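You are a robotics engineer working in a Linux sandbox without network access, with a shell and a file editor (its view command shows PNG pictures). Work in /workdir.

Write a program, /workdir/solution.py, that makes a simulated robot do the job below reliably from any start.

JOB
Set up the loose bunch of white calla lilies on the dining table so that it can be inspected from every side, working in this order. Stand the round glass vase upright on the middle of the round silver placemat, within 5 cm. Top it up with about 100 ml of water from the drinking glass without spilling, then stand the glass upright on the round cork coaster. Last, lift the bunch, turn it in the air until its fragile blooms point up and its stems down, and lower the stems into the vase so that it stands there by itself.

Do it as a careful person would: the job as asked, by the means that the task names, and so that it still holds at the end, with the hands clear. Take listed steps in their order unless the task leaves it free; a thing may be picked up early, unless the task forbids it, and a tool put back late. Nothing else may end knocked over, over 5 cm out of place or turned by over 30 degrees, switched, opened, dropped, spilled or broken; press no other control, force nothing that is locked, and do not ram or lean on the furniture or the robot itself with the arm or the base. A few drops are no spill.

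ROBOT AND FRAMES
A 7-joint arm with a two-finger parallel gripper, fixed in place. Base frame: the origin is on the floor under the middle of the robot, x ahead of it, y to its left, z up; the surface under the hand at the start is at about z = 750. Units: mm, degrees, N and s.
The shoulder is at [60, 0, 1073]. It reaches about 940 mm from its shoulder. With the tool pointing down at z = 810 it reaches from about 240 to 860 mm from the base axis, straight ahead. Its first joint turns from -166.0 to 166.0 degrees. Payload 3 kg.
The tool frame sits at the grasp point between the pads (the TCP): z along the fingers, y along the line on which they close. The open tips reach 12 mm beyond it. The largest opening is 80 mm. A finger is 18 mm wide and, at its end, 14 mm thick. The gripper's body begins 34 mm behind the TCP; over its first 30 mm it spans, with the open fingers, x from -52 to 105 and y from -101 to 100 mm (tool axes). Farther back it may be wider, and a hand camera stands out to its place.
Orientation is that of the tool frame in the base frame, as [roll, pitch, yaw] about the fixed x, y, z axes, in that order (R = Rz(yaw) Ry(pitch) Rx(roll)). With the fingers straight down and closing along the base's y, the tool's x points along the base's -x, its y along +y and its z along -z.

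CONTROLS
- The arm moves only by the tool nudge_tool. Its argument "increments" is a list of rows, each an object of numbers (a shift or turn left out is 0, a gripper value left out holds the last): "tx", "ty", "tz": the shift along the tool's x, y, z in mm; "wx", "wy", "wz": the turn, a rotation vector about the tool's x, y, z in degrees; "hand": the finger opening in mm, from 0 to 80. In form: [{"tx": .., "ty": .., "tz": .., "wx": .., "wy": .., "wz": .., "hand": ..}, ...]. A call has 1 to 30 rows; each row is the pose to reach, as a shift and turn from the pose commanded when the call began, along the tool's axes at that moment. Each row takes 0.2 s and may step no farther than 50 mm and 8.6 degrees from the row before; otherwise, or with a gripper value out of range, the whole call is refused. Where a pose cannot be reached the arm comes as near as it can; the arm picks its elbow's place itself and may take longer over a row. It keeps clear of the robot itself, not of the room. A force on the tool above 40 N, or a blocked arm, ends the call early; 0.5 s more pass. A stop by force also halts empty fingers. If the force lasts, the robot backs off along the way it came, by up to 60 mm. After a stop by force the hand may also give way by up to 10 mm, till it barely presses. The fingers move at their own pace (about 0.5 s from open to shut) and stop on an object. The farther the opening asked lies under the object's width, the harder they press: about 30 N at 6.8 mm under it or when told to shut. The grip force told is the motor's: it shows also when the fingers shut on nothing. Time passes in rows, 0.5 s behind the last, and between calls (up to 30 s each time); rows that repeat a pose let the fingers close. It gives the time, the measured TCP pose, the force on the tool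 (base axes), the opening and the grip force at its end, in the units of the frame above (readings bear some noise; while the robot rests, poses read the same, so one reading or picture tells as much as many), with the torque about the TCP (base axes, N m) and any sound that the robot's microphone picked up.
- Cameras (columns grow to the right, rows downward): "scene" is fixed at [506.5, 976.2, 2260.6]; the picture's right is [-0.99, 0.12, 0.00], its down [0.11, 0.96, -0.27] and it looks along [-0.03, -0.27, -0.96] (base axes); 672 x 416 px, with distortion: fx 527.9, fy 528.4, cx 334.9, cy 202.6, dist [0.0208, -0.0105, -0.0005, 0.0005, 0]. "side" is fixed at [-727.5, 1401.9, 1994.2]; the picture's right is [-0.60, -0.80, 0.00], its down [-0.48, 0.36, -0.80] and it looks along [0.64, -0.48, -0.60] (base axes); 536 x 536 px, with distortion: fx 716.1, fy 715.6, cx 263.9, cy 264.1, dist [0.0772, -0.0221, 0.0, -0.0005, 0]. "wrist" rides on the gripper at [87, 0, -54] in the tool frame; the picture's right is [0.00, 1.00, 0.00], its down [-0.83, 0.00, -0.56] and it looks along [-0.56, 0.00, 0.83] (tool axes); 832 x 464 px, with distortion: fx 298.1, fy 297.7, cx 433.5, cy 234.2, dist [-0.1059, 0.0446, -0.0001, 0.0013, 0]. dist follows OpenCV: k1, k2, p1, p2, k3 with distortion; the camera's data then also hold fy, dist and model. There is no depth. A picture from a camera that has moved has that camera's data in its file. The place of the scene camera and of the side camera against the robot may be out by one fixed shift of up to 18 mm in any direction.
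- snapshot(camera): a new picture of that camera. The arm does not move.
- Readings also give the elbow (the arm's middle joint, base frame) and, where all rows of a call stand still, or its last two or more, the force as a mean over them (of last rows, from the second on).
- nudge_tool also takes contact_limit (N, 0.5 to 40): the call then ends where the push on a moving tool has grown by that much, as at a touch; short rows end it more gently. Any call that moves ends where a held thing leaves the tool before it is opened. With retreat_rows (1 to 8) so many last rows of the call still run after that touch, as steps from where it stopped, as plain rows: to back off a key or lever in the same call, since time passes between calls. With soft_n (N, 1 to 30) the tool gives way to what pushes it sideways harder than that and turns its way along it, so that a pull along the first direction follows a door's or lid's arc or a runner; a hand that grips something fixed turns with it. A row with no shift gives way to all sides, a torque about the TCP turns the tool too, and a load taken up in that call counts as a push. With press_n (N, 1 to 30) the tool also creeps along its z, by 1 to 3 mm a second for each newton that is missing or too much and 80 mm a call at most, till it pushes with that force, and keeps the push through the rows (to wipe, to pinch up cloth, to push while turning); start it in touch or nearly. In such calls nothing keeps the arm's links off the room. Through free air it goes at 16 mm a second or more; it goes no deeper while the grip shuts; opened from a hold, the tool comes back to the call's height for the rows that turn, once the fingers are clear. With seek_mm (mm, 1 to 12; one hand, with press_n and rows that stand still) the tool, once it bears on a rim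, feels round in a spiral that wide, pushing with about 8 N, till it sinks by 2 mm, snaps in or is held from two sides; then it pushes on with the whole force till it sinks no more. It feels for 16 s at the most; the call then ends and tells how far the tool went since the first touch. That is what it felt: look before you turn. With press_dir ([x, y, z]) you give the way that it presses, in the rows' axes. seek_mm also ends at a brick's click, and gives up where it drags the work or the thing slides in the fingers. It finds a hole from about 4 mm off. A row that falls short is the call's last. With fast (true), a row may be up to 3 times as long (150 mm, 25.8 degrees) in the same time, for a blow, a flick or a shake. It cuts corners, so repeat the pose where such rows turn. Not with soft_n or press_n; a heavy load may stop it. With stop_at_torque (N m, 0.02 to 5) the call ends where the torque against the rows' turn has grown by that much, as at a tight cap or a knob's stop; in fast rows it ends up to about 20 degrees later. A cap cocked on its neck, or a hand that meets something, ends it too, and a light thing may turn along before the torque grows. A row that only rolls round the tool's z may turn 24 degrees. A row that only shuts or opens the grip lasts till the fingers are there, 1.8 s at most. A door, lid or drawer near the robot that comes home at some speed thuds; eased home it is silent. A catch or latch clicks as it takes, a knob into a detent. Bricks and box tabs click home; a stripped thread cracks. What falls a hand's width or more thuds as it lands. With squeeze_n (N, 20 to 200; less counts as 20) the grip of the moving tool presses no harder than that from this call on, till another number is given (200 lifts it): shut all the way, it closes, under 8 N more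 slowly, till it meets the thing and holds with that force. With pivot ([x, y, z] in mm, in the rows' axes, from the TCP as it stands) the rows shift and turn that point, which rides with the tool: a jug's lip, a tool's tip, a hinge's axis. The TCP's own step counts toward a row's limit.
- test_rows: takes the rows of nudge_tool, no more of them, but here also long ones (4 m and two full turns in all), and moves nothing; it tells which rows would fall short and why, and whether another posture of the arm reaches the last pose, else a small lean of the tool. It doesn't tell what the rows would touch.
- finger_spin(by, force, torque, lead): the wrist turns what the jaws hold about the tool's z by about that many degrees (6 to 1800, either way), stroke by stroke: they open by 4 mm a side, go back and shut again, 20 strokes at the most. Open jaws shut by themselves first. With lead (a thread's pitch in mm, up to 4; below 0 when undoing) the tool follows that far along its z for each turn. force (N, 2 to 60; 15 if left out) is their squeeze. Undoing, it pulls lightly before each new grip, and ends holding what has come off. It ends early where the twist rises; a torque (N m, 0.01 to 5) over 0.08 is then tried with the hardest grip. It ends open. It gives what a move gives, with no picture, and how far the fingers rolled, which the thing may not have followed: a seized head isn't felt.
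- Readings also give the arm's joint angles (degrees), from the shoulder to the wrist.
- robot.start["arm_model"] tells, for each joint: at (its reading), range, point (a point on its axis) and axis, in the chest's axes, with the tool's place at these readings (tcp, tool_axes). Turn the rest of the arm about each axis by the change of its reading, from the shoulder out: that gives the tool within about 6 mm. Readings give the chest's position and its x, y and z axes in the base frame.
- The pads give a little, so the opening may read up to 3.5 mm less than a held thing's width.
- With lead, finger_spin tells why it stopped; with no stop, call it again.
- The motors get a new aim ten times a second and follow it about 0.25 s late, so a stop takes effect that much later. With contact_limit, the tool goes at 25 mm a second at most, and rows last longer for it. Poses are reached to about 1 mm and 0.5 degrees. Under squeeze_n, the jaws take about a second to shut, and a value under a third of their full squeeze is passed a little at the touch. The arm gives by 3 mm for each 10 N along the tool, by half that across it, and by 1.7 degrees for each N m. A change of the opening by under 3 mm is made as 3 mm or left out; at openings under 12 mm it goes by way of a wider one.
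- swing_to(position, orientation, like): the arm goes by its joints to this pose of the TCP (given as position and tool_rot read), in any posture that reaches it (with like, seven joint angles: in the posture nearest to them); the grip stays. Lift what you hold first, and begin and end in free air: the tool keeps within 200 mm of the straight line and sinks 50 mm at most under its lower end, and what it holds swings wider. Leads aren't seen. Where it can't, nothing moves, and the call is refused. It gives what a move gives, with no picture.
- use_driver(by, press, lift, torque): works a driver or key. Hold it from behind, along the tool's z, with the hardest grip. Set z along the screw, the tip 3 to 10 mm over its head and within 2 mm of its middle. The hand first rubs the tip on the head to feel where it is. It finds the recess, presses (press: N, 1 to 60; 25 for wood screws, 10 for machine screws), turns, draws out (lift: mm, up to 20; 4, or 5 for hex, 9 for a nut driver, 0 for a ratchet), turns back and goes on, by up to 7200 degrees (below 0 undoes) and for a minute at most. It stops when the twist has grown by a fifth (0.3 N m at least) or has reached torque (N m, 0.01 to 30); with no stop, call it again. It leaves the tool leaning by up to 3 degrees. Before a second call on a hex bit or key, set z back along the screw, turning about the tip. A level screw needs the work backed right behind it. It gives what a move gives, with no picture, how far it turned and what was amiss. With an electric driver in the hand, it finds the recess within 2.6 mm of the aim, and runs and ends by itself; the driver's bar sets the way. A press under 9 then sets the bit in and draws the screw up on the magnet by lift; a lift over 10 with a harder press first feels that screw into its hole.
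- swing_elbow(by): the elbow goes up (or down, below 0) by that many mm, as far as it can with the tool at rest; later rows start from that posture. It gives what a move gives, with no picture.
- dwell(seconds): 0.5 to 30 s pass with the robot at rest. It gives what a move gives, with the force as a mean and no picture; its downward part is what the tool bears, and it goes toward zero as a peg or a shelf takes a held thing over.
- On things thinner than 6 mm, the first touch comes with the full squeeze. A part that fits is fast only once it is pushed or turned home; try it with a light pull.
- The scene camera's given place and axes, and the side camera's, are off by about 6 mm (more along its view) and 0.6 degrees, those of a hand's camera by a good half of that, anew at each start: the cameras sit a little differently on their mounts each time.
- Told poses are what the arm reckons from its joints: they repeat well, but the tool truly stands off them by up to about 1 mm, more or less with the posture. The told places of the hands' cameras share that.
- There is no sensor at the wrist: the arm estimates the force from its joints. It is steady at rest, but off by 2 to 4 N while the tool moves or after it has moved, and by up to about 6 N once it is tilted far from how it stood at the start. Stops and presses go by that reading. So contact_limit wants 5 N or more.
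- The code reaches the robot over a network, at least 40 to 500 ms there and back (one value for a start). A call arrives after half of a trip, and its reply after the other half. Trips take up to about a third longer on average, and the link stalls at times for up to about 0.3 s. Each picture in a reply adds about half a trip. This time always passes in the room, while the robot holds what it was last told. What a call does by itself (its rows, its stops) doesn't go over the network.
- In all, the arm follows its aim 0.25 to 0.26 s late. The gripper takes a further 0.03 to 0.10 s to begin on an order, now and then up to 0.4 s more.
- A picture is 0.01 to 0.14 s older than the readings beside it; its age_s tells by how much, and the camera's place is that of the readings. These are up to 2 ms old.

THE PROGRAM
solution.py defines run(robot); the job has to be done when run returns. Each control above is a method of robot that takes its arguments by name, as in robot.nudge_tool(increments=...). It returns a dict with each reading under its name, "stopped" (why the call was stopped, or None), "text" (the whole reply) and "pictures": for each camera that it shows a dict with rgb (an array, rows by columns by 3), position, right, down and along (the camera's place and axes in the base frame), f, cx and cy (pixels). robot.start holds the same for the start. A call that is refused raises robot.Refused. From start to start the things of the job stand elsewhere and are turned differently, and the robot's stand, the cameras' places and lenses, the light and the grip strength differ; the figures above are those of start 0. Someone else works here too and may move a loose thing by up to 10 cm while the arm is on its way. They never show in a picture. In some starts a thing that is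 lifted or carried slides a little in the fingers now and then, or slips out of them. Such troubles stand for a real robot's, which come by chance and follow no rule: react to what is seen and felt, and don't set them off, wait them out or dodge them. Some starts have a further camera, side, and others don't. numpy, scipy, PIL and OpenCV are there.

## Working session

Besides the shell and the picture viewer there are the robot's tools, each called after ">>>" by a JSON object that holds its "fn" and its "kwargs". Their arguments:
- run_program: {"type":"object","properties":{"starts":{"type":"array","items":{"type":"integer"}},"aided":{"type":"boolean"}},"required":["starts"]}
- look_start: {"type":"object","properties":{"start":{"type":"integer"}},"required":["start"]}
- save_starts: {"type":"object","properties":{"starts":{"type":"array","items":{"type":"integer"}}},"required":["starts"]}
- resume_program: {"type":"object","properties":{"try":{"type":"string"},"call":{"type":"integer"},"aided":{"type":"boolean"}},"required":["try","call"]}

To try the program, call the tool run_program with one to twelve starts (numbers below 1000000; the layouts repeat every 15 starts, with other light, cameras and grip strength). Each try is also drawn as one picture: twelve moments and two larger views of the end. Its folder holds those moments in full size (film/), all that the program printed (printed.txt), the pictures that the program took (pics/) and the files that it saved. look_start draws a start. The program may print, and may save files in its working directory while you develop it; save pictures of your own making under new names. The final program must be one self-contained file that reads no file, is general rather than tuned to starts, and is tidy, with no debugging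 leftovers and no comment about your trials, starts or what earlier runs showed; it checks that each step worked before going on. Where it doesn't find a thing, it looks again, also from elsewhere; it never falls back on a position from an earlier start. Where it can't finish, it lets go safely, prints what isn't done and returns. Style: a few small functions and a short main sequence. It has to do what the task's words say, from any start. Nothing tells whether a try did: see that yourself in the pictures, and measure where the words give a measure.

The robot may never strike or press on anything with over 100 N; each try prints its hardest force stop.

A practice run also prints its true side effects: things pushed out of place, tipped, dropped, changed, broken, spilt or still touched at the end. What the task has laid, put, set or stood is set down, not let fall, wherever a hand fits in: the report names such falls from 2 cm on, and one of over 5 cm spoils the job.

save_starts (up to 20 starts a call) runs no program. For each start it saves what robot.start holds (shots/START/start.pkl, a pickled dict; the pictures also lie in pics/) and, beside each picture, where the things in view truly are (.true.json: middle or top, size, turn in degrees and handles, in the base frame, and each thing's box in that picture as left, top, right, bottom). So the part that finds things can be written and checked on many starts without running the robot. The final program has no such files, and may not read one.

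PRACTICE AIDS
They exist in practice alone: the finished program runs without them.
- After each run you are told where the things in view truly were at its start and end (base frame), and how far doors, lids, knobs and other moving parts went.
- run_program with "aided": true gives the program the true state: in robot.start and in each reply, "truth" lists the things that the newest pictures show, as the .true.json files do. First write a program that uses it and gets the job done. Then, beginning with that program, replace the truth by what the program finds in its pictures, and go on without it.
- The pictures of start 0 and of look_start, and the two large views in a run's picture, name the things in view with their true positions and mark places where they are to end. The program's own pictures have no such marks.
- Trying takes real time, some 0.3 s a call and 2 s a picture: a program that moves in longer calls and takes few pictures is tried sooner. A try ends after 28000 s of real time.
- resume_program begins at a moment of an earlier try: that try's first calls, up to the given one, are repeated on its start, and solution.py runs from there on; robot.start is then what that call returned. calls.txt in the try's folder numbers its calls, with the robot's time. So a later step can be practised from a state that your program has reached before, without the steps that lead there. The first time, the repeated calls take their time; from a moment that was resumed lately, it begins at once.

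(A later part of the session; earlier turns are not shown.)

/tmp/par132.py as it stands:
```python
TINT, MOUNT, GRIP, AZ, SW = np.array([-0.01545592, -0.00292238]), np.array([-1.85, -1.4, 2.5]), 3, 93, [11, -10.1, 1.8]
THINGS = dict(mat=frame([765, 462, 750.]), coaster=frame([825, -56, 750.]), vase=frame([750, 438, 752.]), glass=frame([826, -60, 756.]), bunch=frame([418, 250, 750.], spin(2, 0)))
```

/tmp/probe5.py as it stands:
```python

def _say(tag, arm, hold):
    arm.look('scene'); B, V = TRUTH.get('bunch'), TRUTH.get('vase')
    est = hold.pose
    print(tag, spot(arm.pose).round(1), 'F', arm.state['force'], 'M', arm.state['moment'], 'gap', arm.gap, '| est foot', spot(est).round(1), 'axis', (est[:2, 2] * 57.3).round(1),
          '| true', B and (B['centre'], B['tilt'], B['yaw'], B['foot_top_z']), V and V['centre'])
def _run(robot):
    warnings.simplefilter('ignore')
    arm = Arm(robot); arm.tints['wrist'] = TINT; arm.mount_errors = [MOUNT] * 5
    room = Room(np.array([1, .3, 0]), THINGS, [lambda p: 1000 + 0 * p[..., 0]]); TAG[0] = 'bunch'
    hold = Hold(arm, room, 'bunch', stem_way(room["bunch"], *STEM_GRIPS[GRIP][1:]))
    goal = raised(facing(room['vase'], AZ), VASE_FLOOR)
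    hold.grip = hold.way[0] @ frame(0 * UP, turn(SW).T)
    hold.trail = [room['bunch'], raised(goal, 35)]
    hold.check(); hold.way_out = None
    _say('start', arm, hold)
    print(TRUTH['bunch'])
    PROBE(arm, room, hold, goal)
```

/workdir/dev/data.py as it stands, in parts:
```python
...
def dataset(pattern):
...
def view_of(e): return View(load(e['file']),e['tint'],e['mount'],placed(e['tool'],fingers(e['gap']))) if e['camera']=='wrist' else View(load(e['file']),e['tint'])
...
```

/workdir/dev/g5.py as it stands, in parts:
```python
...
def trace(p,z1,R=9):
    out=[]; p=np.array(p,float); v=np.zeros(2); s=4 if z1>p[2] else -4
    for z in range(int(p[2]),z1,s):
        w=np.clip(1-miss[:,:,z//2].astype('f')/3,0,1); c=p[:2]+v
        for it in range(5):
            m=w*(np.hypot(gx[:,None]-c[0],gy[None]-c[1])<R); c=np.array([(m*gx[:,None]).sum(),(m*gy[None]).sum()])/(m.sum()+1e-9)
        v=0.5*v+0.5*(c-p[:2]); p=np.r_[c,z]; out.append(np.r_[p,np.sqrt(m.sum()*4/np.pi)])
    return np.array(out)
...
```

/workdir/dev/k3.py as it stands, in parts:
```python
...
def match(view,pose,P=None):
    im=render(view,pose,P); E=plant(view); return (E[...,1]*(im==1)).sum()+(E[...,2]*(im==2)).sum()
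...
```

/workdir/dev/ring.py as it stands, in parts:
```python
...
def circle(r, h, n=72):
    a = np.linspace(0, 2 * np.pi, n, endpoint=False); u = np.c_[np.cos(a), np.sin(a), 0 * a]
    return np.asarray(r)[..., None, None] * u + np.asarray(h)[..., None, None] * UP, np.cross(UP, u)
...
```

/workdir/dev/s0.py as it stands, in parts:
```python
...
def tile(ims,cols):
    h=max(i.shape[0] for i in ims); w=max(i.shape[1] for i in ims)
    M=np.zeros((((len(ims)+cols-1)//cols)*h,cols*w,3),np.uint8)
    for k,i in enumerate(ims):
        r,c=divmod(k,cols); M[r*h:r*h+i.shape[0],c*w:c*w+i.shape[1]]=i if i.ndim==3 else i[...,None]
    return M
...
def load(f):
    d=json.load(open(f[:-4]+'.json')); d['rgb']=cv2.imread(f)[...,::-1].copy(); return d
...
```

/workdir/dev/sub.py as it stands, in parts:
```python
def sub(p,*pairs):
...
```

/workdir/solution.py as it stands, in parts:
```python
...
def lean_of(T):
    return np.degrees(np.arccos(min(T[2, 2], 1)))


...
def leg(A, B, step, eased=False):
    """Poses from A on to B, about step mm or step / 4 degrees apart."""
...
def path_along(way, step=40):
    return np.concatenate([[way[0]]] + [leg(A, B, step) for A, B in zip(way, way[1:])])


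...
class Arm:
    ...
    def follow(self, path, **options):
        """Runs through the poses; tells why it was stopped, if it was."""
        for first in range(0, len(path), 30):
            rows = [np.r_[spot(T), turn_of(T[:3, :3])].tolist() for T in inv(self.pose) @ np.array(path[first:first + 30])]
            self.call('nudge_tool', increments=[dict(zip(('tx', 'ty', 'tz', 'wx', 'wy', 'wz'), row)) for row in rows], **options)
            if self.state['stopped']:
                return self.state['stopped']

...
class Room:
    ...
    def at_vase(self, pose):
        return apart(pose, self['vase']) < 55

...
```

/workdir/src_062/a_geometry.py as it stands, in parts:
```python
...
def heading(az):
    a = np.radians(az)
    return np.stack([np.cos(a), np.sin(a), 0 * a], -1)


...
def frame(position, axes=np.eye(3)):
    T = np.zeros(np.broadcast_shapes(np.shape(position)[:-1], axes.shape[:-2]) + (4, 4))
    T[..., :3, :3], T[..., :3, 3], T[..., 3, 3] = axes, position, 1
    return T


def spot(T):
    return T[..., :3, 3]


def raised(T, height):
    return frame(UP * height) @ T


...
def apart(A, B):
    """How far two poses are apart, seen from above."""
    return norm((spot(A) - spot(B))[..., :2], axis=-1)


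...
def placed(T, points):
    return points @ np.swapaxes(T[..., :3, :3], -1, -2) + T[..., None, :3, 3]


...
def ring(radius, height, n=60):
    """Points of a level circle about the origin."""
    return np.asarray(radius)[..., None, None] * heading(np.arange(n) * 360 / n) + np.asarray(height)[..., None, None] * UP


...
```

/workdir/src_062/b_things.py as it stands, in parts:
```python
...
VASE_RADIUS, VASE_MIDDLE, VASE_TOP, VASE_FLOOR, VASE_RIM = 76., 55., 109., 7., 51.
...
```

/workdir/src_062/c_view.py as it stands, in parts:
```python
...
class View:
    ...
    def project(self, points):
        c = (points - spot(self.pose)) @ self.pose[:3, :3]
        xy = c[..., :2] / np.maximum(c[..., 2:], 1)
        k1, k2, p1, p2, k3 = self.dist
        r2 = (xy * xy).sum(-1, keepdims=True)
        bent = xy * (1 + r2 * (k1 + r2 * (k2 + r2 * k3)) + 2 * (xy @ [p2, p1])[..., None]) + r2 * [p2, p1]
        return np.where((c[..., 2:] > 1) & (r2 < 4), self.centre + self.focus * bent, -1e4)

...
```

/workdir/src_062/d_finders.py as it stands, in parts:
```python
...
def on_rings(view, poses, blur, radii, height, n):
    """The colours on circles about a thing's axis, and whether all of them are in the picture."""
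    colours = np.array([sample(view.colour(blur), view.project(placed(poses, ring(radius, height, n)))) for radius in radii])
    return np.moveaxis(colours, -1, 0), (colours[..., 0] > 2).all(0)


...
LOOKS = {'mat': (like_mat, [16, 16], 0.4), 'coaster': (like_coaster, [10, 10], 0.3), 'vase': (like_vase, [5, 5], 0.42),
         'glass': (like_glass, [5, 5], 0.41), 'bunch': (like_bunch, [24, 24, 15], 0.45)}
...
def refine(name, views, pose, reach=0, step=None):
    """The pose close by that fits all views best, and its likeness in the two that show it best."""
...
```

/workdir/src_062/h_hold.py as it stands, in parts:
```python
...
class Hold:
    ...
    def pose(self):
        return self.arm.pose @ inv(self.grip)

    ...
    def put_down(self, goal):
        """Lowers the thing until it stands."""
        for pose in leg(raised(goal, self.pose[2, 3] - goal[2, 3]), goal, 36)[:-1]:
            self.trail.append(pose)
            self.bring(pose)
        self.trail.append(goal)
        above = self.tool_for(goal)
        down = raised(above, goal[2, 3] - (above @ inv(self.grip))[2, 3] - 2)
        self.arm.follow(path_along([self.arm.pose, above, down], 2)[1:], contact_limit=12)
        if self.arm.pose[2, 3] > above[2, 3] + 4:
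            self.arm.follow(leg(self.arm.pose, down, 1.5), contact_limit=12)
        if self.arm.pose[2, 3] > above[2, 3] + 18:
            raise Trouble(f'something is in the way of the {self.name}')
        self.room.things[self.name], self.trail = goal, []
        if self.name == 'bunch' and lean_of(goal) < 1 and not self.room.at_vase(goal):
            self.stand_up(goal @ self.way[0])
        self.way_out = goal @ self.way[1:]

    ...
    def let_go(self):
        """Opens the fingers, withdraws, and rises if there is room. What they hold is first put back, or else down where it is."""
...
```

>>> {"fn": "resume_program", "kwargs": {"try": "062_start132", "call": 270, "aided": true}}

```text
start 132: the program ran to its end; ended at 539 s after 35 calls; force stops 0; side effects: none; picture: runs/063_start132/film.png
truly, at the start (base frame, mm): glass vase middle [750.0, 160.0, 805.0], turned 0.0 degrees; round placemat middle [766.0, 466.0, 751.0], turned 0.0 degrees; drinking glass middle [944.0, -27.0, 805.0], turned 171.0 degrees; cork coaster middle [828.0, -59.0, 753.0], turned -165.0 degrees; calla lily bunch middle [408.0, 249.0, 903.0], turned 0.0 degrees; glass vase top [750.0, 160.0, 757.0], turned 0.0 degrees
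truly, at the end (base frame, mm): glass vase middle [755.0, 439.0, 806.0], turned 21.0 degrees; round placemat middle [768.0, 467.0, 751.0], turned 0.0 degrees; drinking glass middle [828.0, -60.0, 811.0], turned -147.0 degrees; cork coaster middle [828.0, -59.0, 753.0], turned -165.0 degrees; calla lily bunch middle [750.0, 424.0, 911.0], turned 100.0 degrees; glass vase top [755.0, 439.0, 759.0], turned 21.0 degrees; laptop lid middle [495.0, 671.0, 872.0], turned to 101.7 degrees (shut 0.0, open 105.0); escape key middle [636.0, 657.0, 766.0], slid to -0.0 (shut 0.0, open 2.0); dim key middle [619.0, 666.0, 765.0], slid to -0.0 (shut 0.0, open 2.0); bright key middle [601.0, 676.0, 765.0], slid to -0.0 (shut 0.0, open 2.0); grave key middle [645.0, 671.0, 766.0], slid to -0.0 (shut 0.0, open 2.0); mute key middle [584.0, 686.0, 765.0], slid to -0.0 (shut 0.0, open 2.0); 1 key middle [628.0, 681.0, 765.0], slid to -0.0 (shut 0.0, open 2.0); record key middle [567.0, 695.0, 765.0], slid to -0.0 (shut 0.0, open 2.0); 2 key middle [611.0, 690.0, 765.0], slid to -0.0 (shut 0.0, open 2.0); 3 key middle [594.0, 699.0, 765.0], slid to -0.0 (shut 0.0, open 2.0)
truly, parts that move: laptop lid turns from 0 (shut) to 105 (open) degrees: 101.5 at the start, 101.5 to 101.7 on the way, 101.7 at the end; dial turns from 0 (shut) to 355 (open) degrees: 0 at the start, 0 to 0 on the way, 0 at the end; escape key slides from 0 (shut) to 2 (open) mm: -0 at the start, -0 to -0 on the way, -0 at the end; grave key slides from 0 (shut) to 2 (open) mm: -0 at the start, -0 to -0 on the way, -0 at the end; dim key slides from 0 (shut) to 2 (open) mm: -0 at the start, -0 to -0 on the way, -0 at the end; 1 key slides from 0 (shut) to 2 (open) mm: -0 at the start, -0 to -0 on the way, -0 at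 the end; tab key slides from 0 (shut) to 2 (open) mm: -0 at the start, -0 to -0 on the way, -0 at the end; bright key slides from 0 (shut) to 2 (open) mm: -0 at the start, -0 to -0 on the way, -0 at the end
9 [703.4 414.2 897.9] F [-0.8, 0.9, -2.1] M [0.08, -0.12, -0.21] gap 9.4 | est foot [725.7 440.3 769. ] axis [11.   0.6] | true ([759.0, 430.0, 918.0], 12, 103.0, [734.0, 1102.0]) [750.0, 437.0, 806.0]
None
5 [703.4 414.2 894.8] F [0.0, -1.3, 1.3] M [0.21, -0.3, -0.13] gap 9.4 | est foot [726.3 443.1 766.6] axis [10.7 -0.6] | true ([759.0, 430.0, 915.0], 11, 103.0, [734.0, 1096.0]) [750.0, 437.0, 806.0]
None
2 [702.9 413.3 892.6] F [0.7, -2.0, 5.6] M [0.32, -0.44, -0.09] gap 9.4 | est foot [726.8 444.8 765.2] axis [10.2 -1.7] | true ([758.0, 428.0, 914.0], 11, 103.0, [731.0, 1096.0]) [750.0, 438.0, 806.0]
None
0 [702.9 413.7 892.5] F [-1.5, -2.0, 11.7] M [0.29, -0.5, -0.08] gap 9.4 | est foot [726.4 444.8 764.9] axis [10.5 -1.8] | true ([759.0, 429.0, 913.0], 11, 103.0, [731.0, 1096.0]) [750.0, 438.0, 806.0]
None
-2 [703.4 414.3 891.9] F [-4.8, -3.1, 21.3] M [0.37, -0.56, -0.07] gap 9.4 | est foot [727.1 445.2 764.3] axis [10.4 -1.7] | true ([759.0, 429.0, 913.0], 10, 103.0, [731.0, 1095.0]) [751.0, 439.0, 806.0]
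None
-4 [700.7 414.9 880.4] F [-3.1, -0.5, 15.9] M [0.59, -0.53, -0.06] gap 10.4 | est foot [751.6 446.9 761.3] axis [-1.8 -2.7] | true ([753.0, 429.0, 912.0], 1, 103.0, [753.0, 1070.0]) [753.0, 440.0, 806.0]
None
-6 [703.1 415.3 880.7] F [-4.7, 0.1, 11.8] M [0.34, -0.43, 0.19] gap 10.4 | est foot [754.6 446.6 761.7] axis [-1.9 -2.6] | true ([755.0, 428.0, 912.0], 1, 103.0, [753.0, 1071.0]) [755.0, 439.0, 806.0]
open [702.6 416.5 881.6] F [-1.4, -0.1, 0.5] M [-0.07, -0.19, -0.11] gap 25.9 | est foot [757.1 450.9 764.8] axis [-3.4 -4.1] | true ([755.0, 428.0, 913.0], 3, 100.0, [747.0, 1079.0]) [755.0, 439.0, 806.0]
out [674.7 416.8 876.5] F [1.6, -1.0, 0.7] M [0.09, -0.18, -0.02] gap 25.9 | est foot [710.7 453.9 753.5] axis [ 2.7 -1.4] | true ([750.0, 424.0, 911.0], 0, 100.0, [756.0, 1067.0]) [755.0, 439.0, 806.0]
out [647.6 408.6 886.3] F [2.0, -0.2, 0.3] M [0.07, -0.32, -0.17] gap 25.9 | est foot [670.9 452.8 762.6] axis [3.4 0.1] | true ([750.0, 424.0, 911.0], 0, 100.0, [756.0, 1067.0]) [755.0, 439.0, 806.0]
out [614.  378.2 887.9] F [1.5, -0.7, 1.2] M [0.03, 0.03, 0.01] gap 25.9 | est foot [612.5 422.8 762.2] axis [8.6 3. ] | true ([750.0, 424.0, 911.0], 0, 100.0, [756.0, 1067.0]) [755.0, 439.0, 806.0]
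out [546.2 357.8 911.2] F [1.8, -0.8, 0.1] M [0.03, -0.26, 0.01] gap 25.9 | est foot [531.8 397.6 784.7] axis [11.4  6. ] | true ([750.0, 424.0, 911.0], 0, 100.0, [756.0, 1067.0]) [755.0, 439.0, 806.0]
water [] slip {'bunch': '0mm 15°'} pics 22
```

```bash
cd /workdir; cut -c1-260 runs/063_start132/printed.txt; cut -c1-200 runs/063_start132/trace.txt
```

```text
start [705.1 413.3 923.1] F [0.7, -1.1, -3.4] M [-0.09, -0.11, -0.06] gap 9.4 | est foot [747.5 436.2 798.7] axis [2.7 0.7] | true ([759.0, 427.0, 948.0], 7, 100.0, [769.0, 1127.0]) [750.0, 437.0, 806.0]
{'name': 'calla lily bunch', 'centre': [759.0, 427.0, 948.0], 'size': [415.0, 293.0, 311.0], 'yaw': 100.0, 'tilt': 7, 'foot_top_z': [769.0, 1127.0]}
above [702.9 414.  888.8] down [702.9 414.  881.6]
14 [702.4 413.8 902.5] F [0.2, -0.1, -2.5] M [-0.06, 0.01, -0.06] gap 9.4 | est foot [743.8 437.  777.8] axis [3.2 0.5] | true ([758.0, 430.0, 922.0], 12, 103.0, [738.0, 1106.0]) [750.0, 437.0, 806.0]
None
9 [703.4 414.2 897.9] F [-0.8, 0.9, -2.1] M [0.08, -0.12, -0.21] gap 9.4 | est foot [725.7 440.3 769. ] axis [11.   0.6] | true ([759.0, 430.0, 918.0], 12, 103.0, [734.0, 1102.0]) [750.0, 437.0, 806.0]
None
5 [703.4 414.2 894.8] F [0.0, -1.3, 1.3] M [0.21, -0.3, -0.13] gap 9.4 | est foot [726.3 443.1 766.6] axis [10.7 -0.6] | true ([759.0, 430.0, 915.0], 11, 103.0, [734.0, 1096.0]) [750.0, 437.0, 806.0]
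None
2 [702.9 413.3 892.6] F [0.7, -2.0, 5.6] M [0.32, -0.44, -0.09] gap 9.4 | est foot [726.8 444.8 765.2] axis [10.2 -1.7] | true ([758.0, 428.0, 914.0], 11, 103.0, [731.0, 1096.0]) [750.0, 438.0, 806.0]
None
0 [702.9 413.7 892.5] F [-1.5, -2.0, 11.7] M [0.29, -0.5, -0.08] gap 9.4 | est foot [726.4 444.8 764.9] axis [10.5 -1.8] | true ([759.0, 429.0, 913.0], 11, 103.0, [731.0, 1096.0]) [750.0, 438.0, 806.0]
None
-2 [703.4 414.3 891.9] F [-4.8, -3.1, 21.3] M [0.37, -0.56, -0.07] gap 9.4 | est foot [727.1 445.2 764.3] axis [10.4 -1.7] | true ([759.0, 429.0, 913.0], 10, 103.0, [731.0, 1095.0]) [751.0, 439.0, 806.0]
None
-4 [700.7 414.9 880.4] F [-3.1, -0.5, 15.9] M [0.59, -0.53, -0.06] gap 10.4 | est foot [751.6 446.9 761.3] axis [-1.8 -2.7] | true ([753.0, 429.0, 912.0], 1, 103.0, [753.0, 1070.0]) [753.0, 440.0, 806.0]
None
-6 [703.1 415.3 880.7] F [-4.7, 0.1, 11.8] M [0.34, -0.43, 0.19] gap 10.4 | est foot [754.6 446.6 761.7] axis [-1.9 -2.6] | true ([755.0, 428.0, 912.0], 1, 103.0, [753.0, 1071.0]) [755.0, 439.0, 806.0]
open [702.6 416.5 881.6] F [-1.4, -0.1, 0.5] M [-0.07, -0.19, -0.11] gap 25.9 | est foot [757.1 450.9 764.8] axis [-3.4 -4.1] | true ([755.0, 428.0, 913.0], 3, 100.0, [747.0, 1079.0]) [755.0, 439.0, 806.0]
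out [674.7 416.8 876.5] F [1.6, -1.0, 0.7] M [0.09, -0.18, -0.02] gap 25.9 | est foot [710.7 453.9 753.5] axis [ 2.7 -1.4] | true ([750.0, 424.0, 911.0], 0, 100.0, [756.0, 1067.0]) [755.0, 439.0, 806.0]
out [647.6 408.6 886.3] F [2.0, -0.2, 0.3] M [0.07, -0.32, -0.17] gap 25.9 | est foot [670.9 452.8 762.6] axis [3.4 0.1] | true ([750.0, 424.0, 911.0], 0, 100.0, [756.0, 1067.0]) [755.0, 439.0, 806.0]
out [614.  378.2 887.9] F [1.5, -0.7, 1.2] M [0.03, 0.03, 0.01] gap 25.9 | est foot [612.5 422.8 762.2] axis [8.6 3. ] | true ([750.0, 424.0, 911.0], 0, 100.0, [756.0, 1067.0]) [755.0, 439.0, 806.0]
out [546.2 357.8 911.2] F [1.8, -0.8, 0.1] M [0.03, -0.26, 0.01] gap 25.9 | est foot [531.8 397.6 784.7] axis [11.4  6. ] | true ([750.0, 424.0, 911.0], 0, 100.0, [756.0, 1067.0]) [755.0, 439.0, 806.0]
water [] slip {'bunch': '0mm 15°'} pics 22
   held bunch t 488 call 1 pic 1 [-14.5  52.  122. ] swing [11.  -9.1  1.7] tilt 2.7 low 49 N 28.4 | true 7 19.0 err [-3. -1.  4.]
   held bunch t 494 call 6 pic 4 [-14.5  52.  122. ] swing [ 11.8 -18.2   1.5] tilt 11.1 low 19 N 27.8 | true 12 -16.0 err [-2. -1.  1.]
   held bunch t 499 call 9 pic 6 [-14.5  52.  122. ] swing [ 12.  -18.1   2.5] tilt 10.7 low 17 N 28.2 | true 11 -16.0 err [-2. -1.  1.]
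   held bunch t 503 call 12 pic 8 [-14.5  52.  122. ] swing [ 12.1 -18.    3.5] tilt 10.4 low 15 N 28.2 | true 11 -19.0 err [-2. -0.  1.]
   held bunch t 507 call 15 pic 10 [-14.5  52.  122. ] swing [ 11.1 -17.9   3.6] tilt 10.7 low 15 N 27.9 | true 11 -19.0 err [-2. -2.  1.]
   held bunch t 512 call 18 pic 12 [-14.5  52.  122. ] swing [ 11.1 -17.9   3.6] tilt 10.6 low 14 N 28.7 | true 11 -19.0 err [-2. -1.  1.]
   held bunch t 516 call 21 pic 14 [-14.5  52.  122. ] swing [13.  -5.6  6.2] tilt 3.3 low 11 N 27.7 | true 1 3.0 err [-4. -2.  2.]
   held bunch t 521 call 24 pic 16 [-14.5  52.  122. ] swing [13.1 -4.6  6.1] tilt 3.2 low 12 N 27.5 | true 2 2.0 err [-4. -1.  2.]
```

```bash
cd /workdir; export OMP_NUM_THREADS=1 OPENBLAS_NUM_THREADS=1; python3 - <<'E'
exec(open('/workdir/dev/sub.py').read())
sub('h_hold.py',('''        """Lowers the thing until it stands."""
''','''        """Lowers the thing until it stands. In the vase, a push makes a leaning foot slide down to the middle."""
        seating = self.name == 'bunch' and self.room.at_vase(goal)
'''),
('''        self.arm.follow(path_along([self.arm.pose, above, down], 2)[1:], contact_limit=12)
        if self.arm.pose[2, 3] > above[2, 3] + 4:
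            self.arm.follow(leg(self.arm.pose, down, 1.5), contact_limit=12)
''','''        touched = self.arm.follow(path_along([self.arm.pose, above, down], 2)[1:], contact_limit=12)
        if touched and (seating or self.arm.pose[2, 3] > above[2, 3] + 4):
            self.arm.follow(leg(self.arm.pose, down, 1.5), contact_limit=35 if seating else 12)
'''),
("lean_of(goal) < 1 and not self.room.at_vase(goal):","lean_of(goal) < 1 and not seating:"))
E
cat > /tmp/p5b.py <<'E'
def PROBE(arm, room, hold, goal):
    hold.put_down(goal); _say('down', arm, hold)
    hold.let_go(); _say('out', arm, hold)
E
sh build.sh src/z_log.py /tmp/probe5.py /tmp/par132.py /tmp/p5b.py; python3 -c "import ast;ast.parse(open('solution.py').read())"
```

```text
(no output)
```

>>> {"fn": "resume_program", "kwargs": {"try": "062_start132", "call": 270, "aided": true}}

```text
start 132: the program ran to its end; ended at 511 s after 13 calls; force stops 0; side effects: none; picture: runs/064_start132/film.png
truly, at the start (base frame, mm): glass vase middle [750.0, 160.0, 805.0], turned 0.0 degrees; round placemat middle [766.0, 466.0, 751.0], turned 0.0 degrees; drinking glass middle [944.0, -27.0, 805.0], turned 171.0 degrees; cork coaster middle [828.0, -59.0, 753.0], turned -165.0 degrees; calla lily bunch middle [408.0, 249.0, 903.0], turned 0.0 degrees; glass vase top [750.0, 160.0, 757.0], turned 0.0 degrees
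truly, at the end (base frame, mm): glass vase middle [753.0, 437.0, 806.0], turned 23.0 degrees; round placemat middle [766.0, 466.0, 751.0], turned 0.0 degrees; drinking glass middle [828.0, -60.0, 811.0], turned -147.0 degrees; cork coaster middle [828.0, -59.0, 753.0], turned -165.0 degrees; calla lily bunch middle [758.0, 427.0, 914.0], turned 100.0 degrees; laptop lid middle [495.0, 671.0, 872.0], turned to 101.6 degrees (shut 0.0, open 105.0); escape key middle [636.0, 656.0, 766.0], slid to -0.0 (shut 0.0, open 2.0); dim key middle [619.0, 666.0, 765.0], slid to -0.0 (shut 0.0, open 2.0); bright key middle [601.0, 676.0, 765.0], slid to -0.0 (shut 0.0, open 2.0); grave key middle [644.0, 671.0, 766.0], slid to -0.0 (shut 0.0, open 2.0); mute key middle [584.0, 686.0, 765.0], slid to -0.0 (shut 0.0, open 2.0); 1 key middle [628.0, 680.0, 765.0], slid to -0.0 (shut 0.0, open 2.0); 2 key middle [611.0, 690.0, 765.0], slid to -0.0 (shut 0.0, open 2.0); record key middle [566.0, 695.0, 765.0], slid to -0.0 (shut 0.0, open 2.0); 3 key middle [594.0, 699.0, 765.0], slid to -0.0 (shut 0.0, open 2.0); live key middle [549.0, 705.0, 765.0], slid to -0.0 (shut 0.0, open 2.0)
truly, parts that move: escape key slides from 0 (shut) to 2 (open) mm: -0 at the start, -0 to -0 on the way, -0 at the end; grave key slides from 0 (shut) to 2 (open) mm: -0 at the start, -0 to -0 on the way, -0 at the end; dim key slides from 0 (shut) to 2 (open) mm: -0 at the start, -0 to -0 on the way, -0 at the end; 1 key slides from 0 (shut) to 2 (open) mm: -0 at the start, -0 to -0 on the way, -0 at the end; tab key slides from 0 (shut) to 2 (open) mm: -0 at the start, -0 to -0 on the way, -0 at the end; bright key slides from 0 (shut) to 2 (open) mm: -0 at the start, -0 to -0 on the way, -0 at the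 end; 2 key slides from 0 (shut) to 2 (open) mm: -0 at the start, -0 to -0 on the way, -0 at the end; laptop lid turns from 0 (shut) to 105 (open) degrees: 101.5 at the start, 101.5 to 101.6 on the way, 101.6 at the end
start [705.1 413.3 923.1] F [0.7, -1.1, -3.4] M [-0.09, -0.11, -0.06] gap 9.4 | est foot [747.5 436.2 798.7] axis [2.7 0.7] | true ([759.0, 427.0, 948.0], 7, 100.0, [769.0, 1127.0]) [750.0, 437.0, 806.0]
{'name': 'calla lily bunch', 'centre': [759.0, 427.0, 948.0], 'size': [415.0, 293.0, 311.0], 'yaw': 100.0, 'tilt': 7, 'foot_top_z': [769.0, 1127.0]}
down [703.6 414.4 886.9] F [-4.4, -0.6, 7.1] M [0.28, -0.07, -0.01] gap 9.4 | est foot [745.4 438.8 762.6] axis [2.9 0.1] | true ([757.0, 427.0, 913.0], 6, 100.0, [740.0, 1087.0]) [753.0, 437.0, 806.0]
out [546.4 357.9 911. ] F [3.0, -1.1, 0.3] M [0.1, -0.22, 0.03] gap 26.3 | est foot [528.2 381.6 781. ] axis [13.1 12.9] | true ([758.0, 427.0, 914.0], 6, 100.0, [740.0, 1087.0]) [753.0, 437.0, 806.0]
water [] slip {'bunch': '0mm 15°'} pics 5
```

```bash
cd /workdir; export OMP_NUM_THREADS=1 OPENBLAS_NUM_THREADS=1; cat > dev/la.py <<'E'
exec(open('/workdir/dev/data.py').read())
import re
rng=np.random.default_rng(0); R={'vase':([],[]),'glass':([],[])}
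for f in sorted(glob.glob('/workdir/runs/062_*')+glob.glob('/workdir/runs/054_*')):
    L=dataset(os.path.basename(f))
    if not L: continue
    T=open(f+'/trace.txt').read().split('\n')
    for a,l in zip(T,T[1:]):
        m=re.match(r'  again pic (\d+) (va|gl) \[(.*)\]',l)
        if not m or 'refine' not in a: continue
        name={'va':'vase','gl':'glass'}[m[2]]; p=frame(np.array(m[3].split(),float)); v=view_of(L[int(m[1])-1])
        R[name][0].append(refine(name,[v],p,20)[1])
        for d in (30,45,70,100):
            q=frame(d*heading(rng.uniform(0,360)))@p; pose,lk=refine(name,[v],q,20)
            if apart(pose,q)<=20 and apart(pose,p)>8: R[name][1].append((round(lk,2),d,os.path.basename(f),m[1]))
for n,(pos,neg) in R.items():
    print(n,len(pos),np.sort(pos)[:14].round(2)); print('  neg',len(neg),sorted(neg)[::-1][:12])
E
time python3 dev/la.py
```

```text
vase 98 [0.3  0.39 0.4  0.43 0.45 0.49 0.5  0.55 0.56 0.56 0.58 0.59 0.6  0.6 ]
  neg 250 [(np.float32(0.27), 100, '054_start60', '15'), (np.float32(0.26), 70, '062_start132', '43'), (np.float32(0.24), 70, '062_start81', '44'), (np.float32(0.23), 45, '062_start83', '44'), (np.float32(0.21), 100, '062_start81', '20'), (np.float32(0.2), 100, '062_start132', '43'), (np.float32(0.2), 30, '054_start66', '47'), (np.float32(0.18), 70, '062_start79', '75'), (np.float32(0.18), 45, '062_start81', '21'), (np.float32(0.18), 30, '054_start65', '14'), (np.float32(0.18), 30, '054_start62', '35'), (np.float32(0.18), 30, '054_start61', '12')]
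glass 87 [0.42 0.43 0.44 0.46 0.47 0.47 0.47 0.48 0.48 0.48 0.5  0.5  0.5  0.51]
  neg 168 [(np.float64(0.57), 70, '054_start59', '19'), (np.float64(0.47), 100, '054_start64', '43'), (np.float64(0.4), 30, '062_start79', '33'), (np.float64(0.37), 30, '062_start79', '58'), (np.float64(0.36), 30, '062_start79', '31'), (np.float64(0.36), 30, '054_start72', '27'), (np.float64(0.34), 30, '062_start89', '41'), (np.float64(0.34), 30, '054_start66', '31'), (np.float64(0.32), 45, '054_start67', '21'), (np.float64(0.32), 45, '054_start64', '45'), (np.float64(0.32), 30, '062_start81', '29'), (np.float64(0.32), 30, '054_start62', '20')]
real	0m24.733s
user	0m24.158s
sys	0m0.400s
```

```bash
cd /workdir; export OMP_NUM_THREADS=1 OPENBLAS_NUM_THREADS=1; cat > /tmp/v1.py <<'E'
def like_vase(view, poses, slack):
    radii = VASE_RIM + np.array([0, -1, 1]) * (6 + slack / 2)
    (light, _, _), seen = on_rings(view, poses, 0.7 + slack / 4, radii, VASE_TOP - 2.5, 32)
    return (seen * np.clip((light[0] - light[1:].max(0)) / 0.35, -0.6, 1)).mean(1)
exec(open('/workdir/dev/data.py').read())
L=dataset('062_start79')
ims=[]
for k in (19,26):
    v=view_of(L[k-1]); p,lk=refine('vase',[v],frame([211,500,750.]),20); print(spot(p),lk)
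    for dz in (-4,-2,0,2,4): print(dz, refine('vase',[v],raised(p,dz),20)[1])
    im=cv2.resize(v.rgb[...,::-1].copy(),None,fx=2,fy=2)
    for r,c in ((VASE_RIM,(0,0,255)),(VASE_RIM-6,(0,255,0)),(VASE_RIM+6,(0,255,0))):
        for u in v.project(placed(p,ring(r,VASE_TOP-2.5,32))): cv2.circle(im,tuple(int(x) for x in 2*u),2,c,-1)
    ims.append(im[200:860,500:1300])
cv2.imwrite('/workdir/pics/tile.png',np.hstack(ims))
E
python3 /tmp/v1.py
```

```text
[208.96875 498.125   750.     ] 0.3184905
-4 0.22872493
-2 0.29716304
0 0.3184905
2 0.83200073
4 0.8876941
[209.4375 500.     750.    ] 0.38808054
-4 0.33482122
-2 0.2853145
0 0.38808054
2 0.80807155
4 0.844146
```

View /workdir/pics/tile.png

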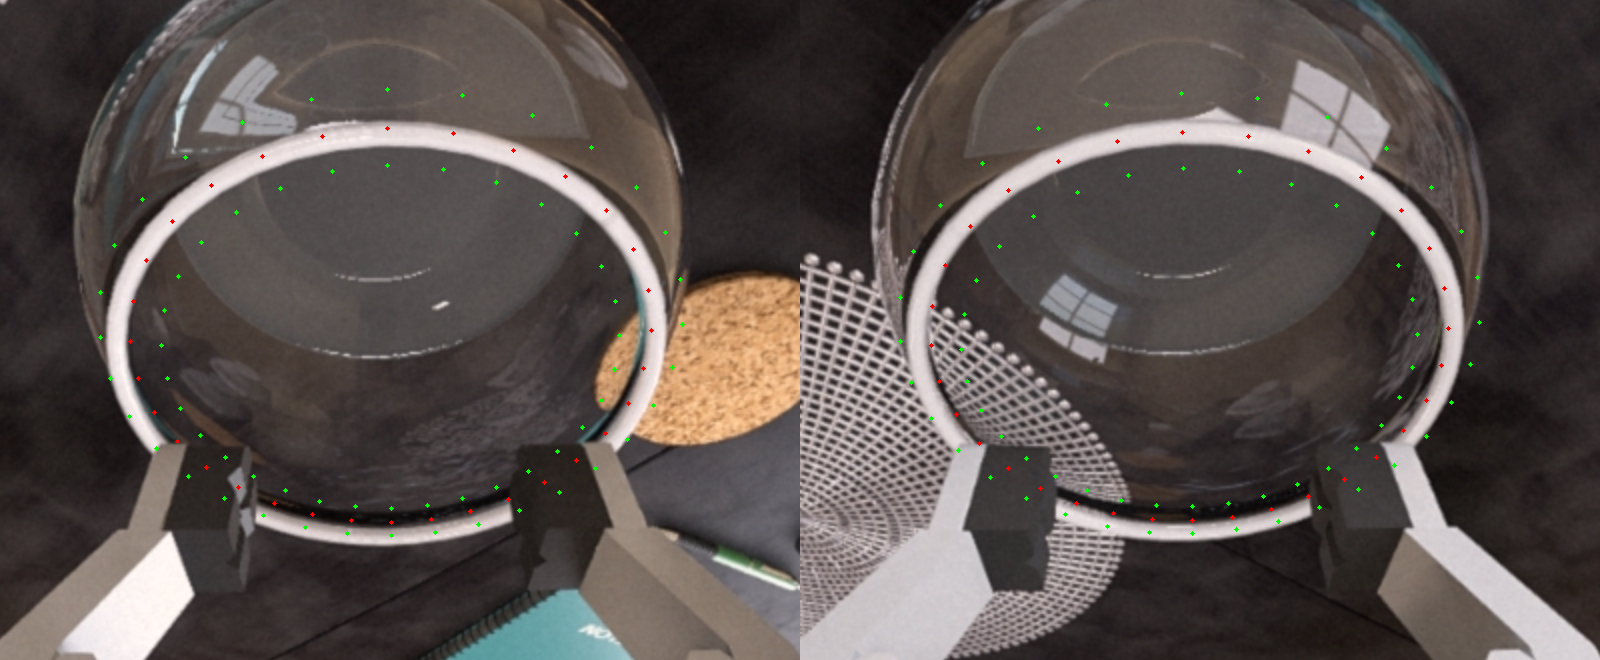

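```bash
cd /workdir; export OMP_NUM_THREADS=1 OPENBLAS_NUM_THREADS=1; cat > /tmp/v2.py <<'E'
exec(open('/workdir/dev/data.py').read())
import re
rows=[]
for f in sorted(glob.glob('/workdir/runs/062_*')+glob.glob('/workdir/runs/054_*')+glob.glob('/workdir/runs/055_*')):
    L=dataset(os.path.basename(f))
    if not L: continue
    T=open(f+'/trace.txt').read().split('\n')
    M=[re.match(r'  again pic (\d+) (va) \[(.*)\]',l) for l in T]; M=[m for m in M if m]
    m=M[2]; p=frame(np.array(m[3].split(),float)); v=view_of(L[int(m[1])-1])
    s=[refine('vase',[v],raised(p,dz),10)[1] for dz in range(-4,9)]
    rows.append(s); print(os.path.basename(f),L[0]['mount'].round(1),np.round(s,2))
print(np.mean(rows,0).round(2)); print(np.min(rows,0).round(2))
E
python3 /tmp/v2.py
```

```text
054_start56 [ 2.4  1.7 -6.2] [0.2  0.24 0.25 0.27 0.3  0.69 0.83 0.84 0.84 0.85 0.85 0.83 0.69]
054_start58 [-1.  -0.2  3.8] [0.15 0.21 0.19 0.23 0.49 0.67 0.72 0.74 0.73 0.72 0.67 0.35 0.18]
054_start59 [ 2.2 -1.2  9.5] [0.2  0.28 0.24 0.28 0.69 0.78 0.79 0.81 0.82 0.82 0.51 0.31 0.21]
054_start60 [ 0.   0.2 -2.2] [0.24 0.22 0.27 0.44 0.78 0.8  0.84 0.84 0.84 0.83 0.78 0.5  0.3 ]
054_start61 [-3.4  0.4  5.5] [0.19 0.17 0.25 0.33 0.56 0.74 0.79 0.8  0.8  0.77 0.69 0.43 0.25]
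054_start62 [ 1.  -1.   4.5] [0.28 0.2  0.25 0.31 0.77 0.82 0.87 0.84 0.79 0.78 0.74 0.3  0.23]
054_start63 [-1.4  1.2 -3.5] [0.34 0.28 0.24 0.27 0.43 0.67 0.73 0.77 0.77 0.77 0.76 0.65 0.34]
054_start64 [ 2.3 -1.   3.5] [0.21 0.28 0.35 0.59 0.74 0.8  0.83 0.85 0.85 0.79 0.43 0.34 0.27]
054_start65 [3.8 2.3 1.2] [0.24 0.27 0.33 0.47 0.76 0.87 0.88 0.87 0.84 0.8  0.81 0.37 0.29]
054_start66 [ 0.3 -0.6 -5.2] [0.26 0.33 0.43 0.82 0.85 0.85 0.86 0.86 0.84 0.81 0.47 0.31 0.24]
054_start67 [ 1.4 -0.6  1.5] [0.19 0.22 0.25 0.34 0.75 0.82 0.86 0.87 0.85 0.84 0.82 0.45 0.29]
054_start72 [-0.4  1.8 -6. ] [0.26 0.25 0.29 0.34 0.45 0.64 0.73 0.78 0.79 0.74 0.56 0.27 0.17]
055_start102 [ 0.3 -0.2 -3.5] [0.36 0.28 0.29 0.43 0.65 0.81 0.86 0.86 0.85 0.84 0.84 0.83 0.63]
055_start117 [-0.7  2.   4.5] [0.25 0.27 0.22 0.3  0.39 0.61 0.74 0.81 0.79 0.73 0.41 0.27 0.27]
055_start68 [ 1.   1.2 -3.5] [0.21 0.22 0.32 0.36 0.72 0.78 0.85 0.86 0.85 0.82 0.82 0.59 0.32]
055_start69 [-2.8 -0.5  0.5] [0.29 0.27 0.29 0.54 0.79 0.81 0.84 0.86 0.8  0.78 0.6  0.25 0.24]
055_start70 [ 1.3 -1.   2.2] [0.24 0.19 0.24 0.34 0.8  0.84 0.86 0.86 0.87 0.86 0.8  0.44 0.36]
055_start71 [-2.3 -2.3  0. ] [0.28 0.25 0.33 0.59 0.77 0.81 0.82 0.83 0.84 0.77 0.5  0.25 0.29]
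055_start73 [ 3.2  1.5 -6.8] [0.25 0.27 0.31 0.33 0.55 0.71 0.76 0.82 0.79 0.81 0.78 0.69 0.38]
055_start74 [ 1.  -3.8 -3.2] [0.21 0.24 0.28 0.56 0.75 0.82 0.83 0.84 0.81 0.79 0.75 0.48 0.28]
055_start75 [ 0.4 -2.6 12.8] [0.21 0.26 0.22 0.32 0.56 0.85 0.86 0.86 0.85 0.83 0.67 0.27 0.31]
055_start76 [ 2.3  1.6 -0.5] [0.2  0.24 0.25 0.41 0.63 0.72 0.74 0.74 0.74 0.74 0.59 0.29 0.23]
055_start77 [2.3 0.2 1. ] [0.18 0.24 0.26 0.46 0.71 0.76 0.77 0.81 0.8  0.77 0.64 0.27 0.19]
055_start87 [-2.6 -4.6  1. ] [0.25 0.33 0.38 0.4  0.67 0.74 0.77 0.75 0.73 0.59 0.33 0.21 0.24]
062_start132 [-1.8 -1.4  2.5] [0.22 0.3  0.37 0.43 0.61 0.71 0.76 0.73 0.72 0.63 0.36 0.31 0.25]
062_start78 [-1.2 -3.3 -4.2] [0.27 0.2  0.2  0.23 0.4  0.71 0.77 0.81 0.81 0.81 0.8  0.65 0.34]
062_start79 [-2.7  1.   1.8] [0.91 0.93 0.95 0.95 0.95 0.96 0.96 0.95 0.95 0.95 0.95 0.95 0.93]
062_start80 [ 2.8 -0.8 -0.5] [0.22 0.24 0.27 0.52 0.73 0.76 0.79 0.8  0.77 0.73 0.71 0.35 0.28]
062_start81 [-0.7 -2.6 -2.5] [0.27 0.29 0.31 0.71 0.78 0.83 0.8  0.79 0.8  0.78 0.51 0.31 0.22]
062_start82 [-1.2  0.5  0.8] [0.23 0.25 0.29 0.38 0.77 0.84 0.84 0.85 0.84 0.84 0.8  0.53 0.29]
062_start83 [ 2.2 -3.2  0.8] [0.24 0.29 0.3  0.36 0.5  0.8  0.87 0.86 0.86 0.85 0.8  0.52 0.26]
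062_start84 [ 1.7 -1.8 -1.2] [0.28 0.27 0.32 0.49 0.85 0.89 0.88 0.87 0.84 0.82 0.78 0.44 0.29]
062_start85 [-0.3  2.2  2. ] [0.28 0.23 0.22 0.3  0.66 0.77 0.8  0.82 0.83 0.79 0.79 0.45 0.29]
062_start86 [-0.7  2.7 -2.5] [0.24 0.27 0.31 0.38 0.69 0.79 0.8  0.79 0.79 0.77 0.74 0.48 0.29]
062_start88 [ 0.4 -2.9  1.2] [0.24 0.25 0.21 0.27 0.62 0.71 0.77 0.79 0.83 0.76 0.6  0.37 0.2 ]
062_start89 [-1.7  3.2 -0.5] [0.21 0.23 0.29 0.31 0.72 0.78 0.79 0.81 0.81 0.8  0.71 0.46 0.31]
[0.26 0.27 0.3  0.42 0.66 0.78 0.81 0.82 0.81 0.79 0.68 0.44 0.31]
[0.15 0.17 0.19 0.23 0.3  0.61 0.72 0.73 0.72 0.59 0.33 0.21 0.17]
```

```bash
cd /workdir; export OMP_NUM_THREADS=1 OPENBLAS_NUM_THREADS=1; cat > /tmp/v3.py <<'E'
exec(open('/workdir/dev/data.py').read())
import re
TRUE={0:(310,500),3:(310,500),11:(310,500),1:(260,550),2:(210,500),4:(210,500),7:(210,500),6:(260,500),8:(260,500),9:(260,500),13:(260,500),14:(160,500),5:(500,-160),10:(500,-160),12:(750,160)}
S=[]
for f in sorted(glob.glob('/workdir/runs/062_*')+glob.glob('/workdir/runs/054_*')+glob.glob('/workdir/runs/055_*')):
    L=dataset(os.path.basename(f))
    if not L or f.endswith('t79'): continue
    T=open(f+'/trace.txt').read().split('\n')
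    M=[re.match(r'  again pic (\d+) (va) \[(.*)\]',l) for l in T]; M=[m for m in M if m]
    S.append((frame([*TRUE[int(f.split('start')[1])%15],750.]),[view_of(L[int(m[1])-1]) for m in M[:3]]))
for R,H in ((51,2.5),(52,2.5),(52,1.5),(52.5,2.5),(52.5,1.5),(51,-0.5),(53,2.5),(52,0.5)):
    def lv(view, poses, slack):
        radii = R + np.array([0, -1, 1]) * (6 + slack / 2)
        (light, _, _), seen = on_rings(view, poses, 0.7 + slack / 4, radii, VASE_TOP - H, 32)
        return (seen * np.clip((light[0] - light[1:].max(0)) / 0.35, -0.6, 1)).mean(1)
    LOOKS['vase']=(lv,[5,5],.42)
    lk=np.array([[refine('vase',[v],p,6)[1] for v in V] for p,V in S]); J=[refine('vase',V,p,6) for p,V in S]
    e=np.array([apart(j[0],p) for j,(p,V) in zip(J,S)])
    print(R,H,lk.mean(0).round(3),lk.min(0).round(2),'joint %.3f'%np.mean([j[1] for j in J]),'err %.1f max %.1f'%(e.mean(),e.max()))
E
python3 /tmp/v3.py; grep -n VASE_RIM src/*.py
```

```text
51 2.5 [0.956 0.974 0.654] [0.79 0.86 0.31] joint 0.931 err 1.6 max 3.4
52 2.5 [0.97  0.992 0.794] [0.8  0.95 0.64] joint 0.967 err 1.7 max 3.9
52 1.5 [0.97  0.992 0.816] [0.8  0.95 0.72] joint 0.972 err 1.4 max 2.8
52.5 2.5 [0.969 0.992 0.812] [0.8  0.95 0.7 ] joint 0.971 err 1.9 max 4.0
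52.5 1.5 [0.968 0.991 0.816] [0.8  0.95 0.72] joint 0.972 err 1.6 max 3.5
51 -0.5 [0.97  0.992 0.818] [0.79 0.95 0.73] joint 0.973 err 1.5 max 2.8
53 2.5 [0.966 0.991 0.815] [0.8  0.95 0.72] joint 0.971 err 2.0 max 3.9
52 0.5 [0.97  0.991 0.814] [0.8  0.95 0.72] joint 0.973 err 1.2 max 3.0
src/b_things.py:7:VASE_RADIUS, VASE_MIDDLE, VASE_TOP, VASE_FLOOR, VASE_RIM = 76., 55., 109., 7., 51.
src/d_finders.py:28:    radii = VASE_RIM + np.array([0, -1, 1]) * (6 + slack / 2)
```

```bash
cd /workdir; export OMP_NUM_THREADS=1 OPENBLAS_NUM_THREADS=1; python3 - <<'E'
exec(open('/workdir/dev/sub.py').read())
sub('b_things.py',("76., 55., 109., 7., 51.","76., 55., 109., 7., 52."))
sub('d_finders.py',("radii, VASE_TOP - 2.5, 32)","radii, VASE_TOP - 1, 32)"))
E
sh build.sh; python3 - <<'E'
import ast,re,collections
s=open('/workdir/solution.py').read(); t=ast.parse(s)
names=[n.name for n in ast.walk(t) if isinstance(n,(ast.FunctionDef,ast.ClassDef))]
for n in t.body:
    if isinstance(n,ast.Assign): names+=[x.id for tg in n.targets for x in ast.walk(tg) if isinstance(x,ast.Name)]
    if isinstance(n,(ast.Import,ast.ImportFrom)): names+=[a.asname or a.name for a in n.names]
print('unused',[n for n in set(names) if len(re.findall(r'\b'+n+r'\b',s))<2])
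for f in ast.walk(t):
    if isinstance(f,ast.FunctionDef):
        used={x.id for x in ast.walk(f) if isinstance(x,ast.Name) and isinstance(x.ctx,ast.Load)}
        un=[a.arg for a in f.args.args if a.arg not in used and a.arg!='self']+[x.id for x in ast.walk(f) if isinstance(x,ast.Name) and isinstance(x.ctx,ast.Store) and x.id not in used and x.id!='_']
        if un: print(f.name,un)
print(len(s.split('\n')),max(map(len,s.split('\n'))), [w for w in ('open(','truth','pickle','load(') if w in s])
E
python3 dev/la.py | cut -c1-400; cp -r src src_065
```

```text
unused ['__getitem__', 'run']
stand_vase_on_mat ['water']
set_bunch_in_vase ['water']
1402 152 []
vase 98 [0.44 0.51 0.52 0.53 0.53 0.54 0.6  0.61 0.61 0.63 0.65 0.65 0.66 0.66]
  neg 249 [(np.float32(0.26), 100, '054_start56', '14'), (np.float32(0.25), 100, '054_start62', '13'), (np.float32(0.25), 100, '054_start60', '13'), (np.float32(0.23), 70, '062_start132', '43'), (np.float32(0.22), 70, '062_start81', '44'), (np.float32(0.21), 100, '054_start60', '15'), (np.float32(0.2), 100, '062_start88', '48'), (np.float32(0.2), 100, '062_start132', '18'), (np.float32(0.2), 100, 
glass 87 [0.42 0.43 0.44 0.46 0.47 0.47 0.47 0.48 0.48 0.48 0.5  0.5  0.5  0.51]
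  neg 168 [(np.float64(0.57), 70, '054_start59', '19'), (np.float64(0.47), 100, '054_start64', '43'), (np.float64(0.4), 30, '062_start79', '33'), (np.float64(0.37), 30, '062_start79', '58'), (np.float64(0.36), 30, '062_start79', '31'), (np.float64(0.36), 30, '054_start72', '27'), (np.float64(0.34), 30, '062_start89', '41'), (np.float64(0.34), 30, '054_start66', '31'), (np.float64(0.32), 45, '054_s
```

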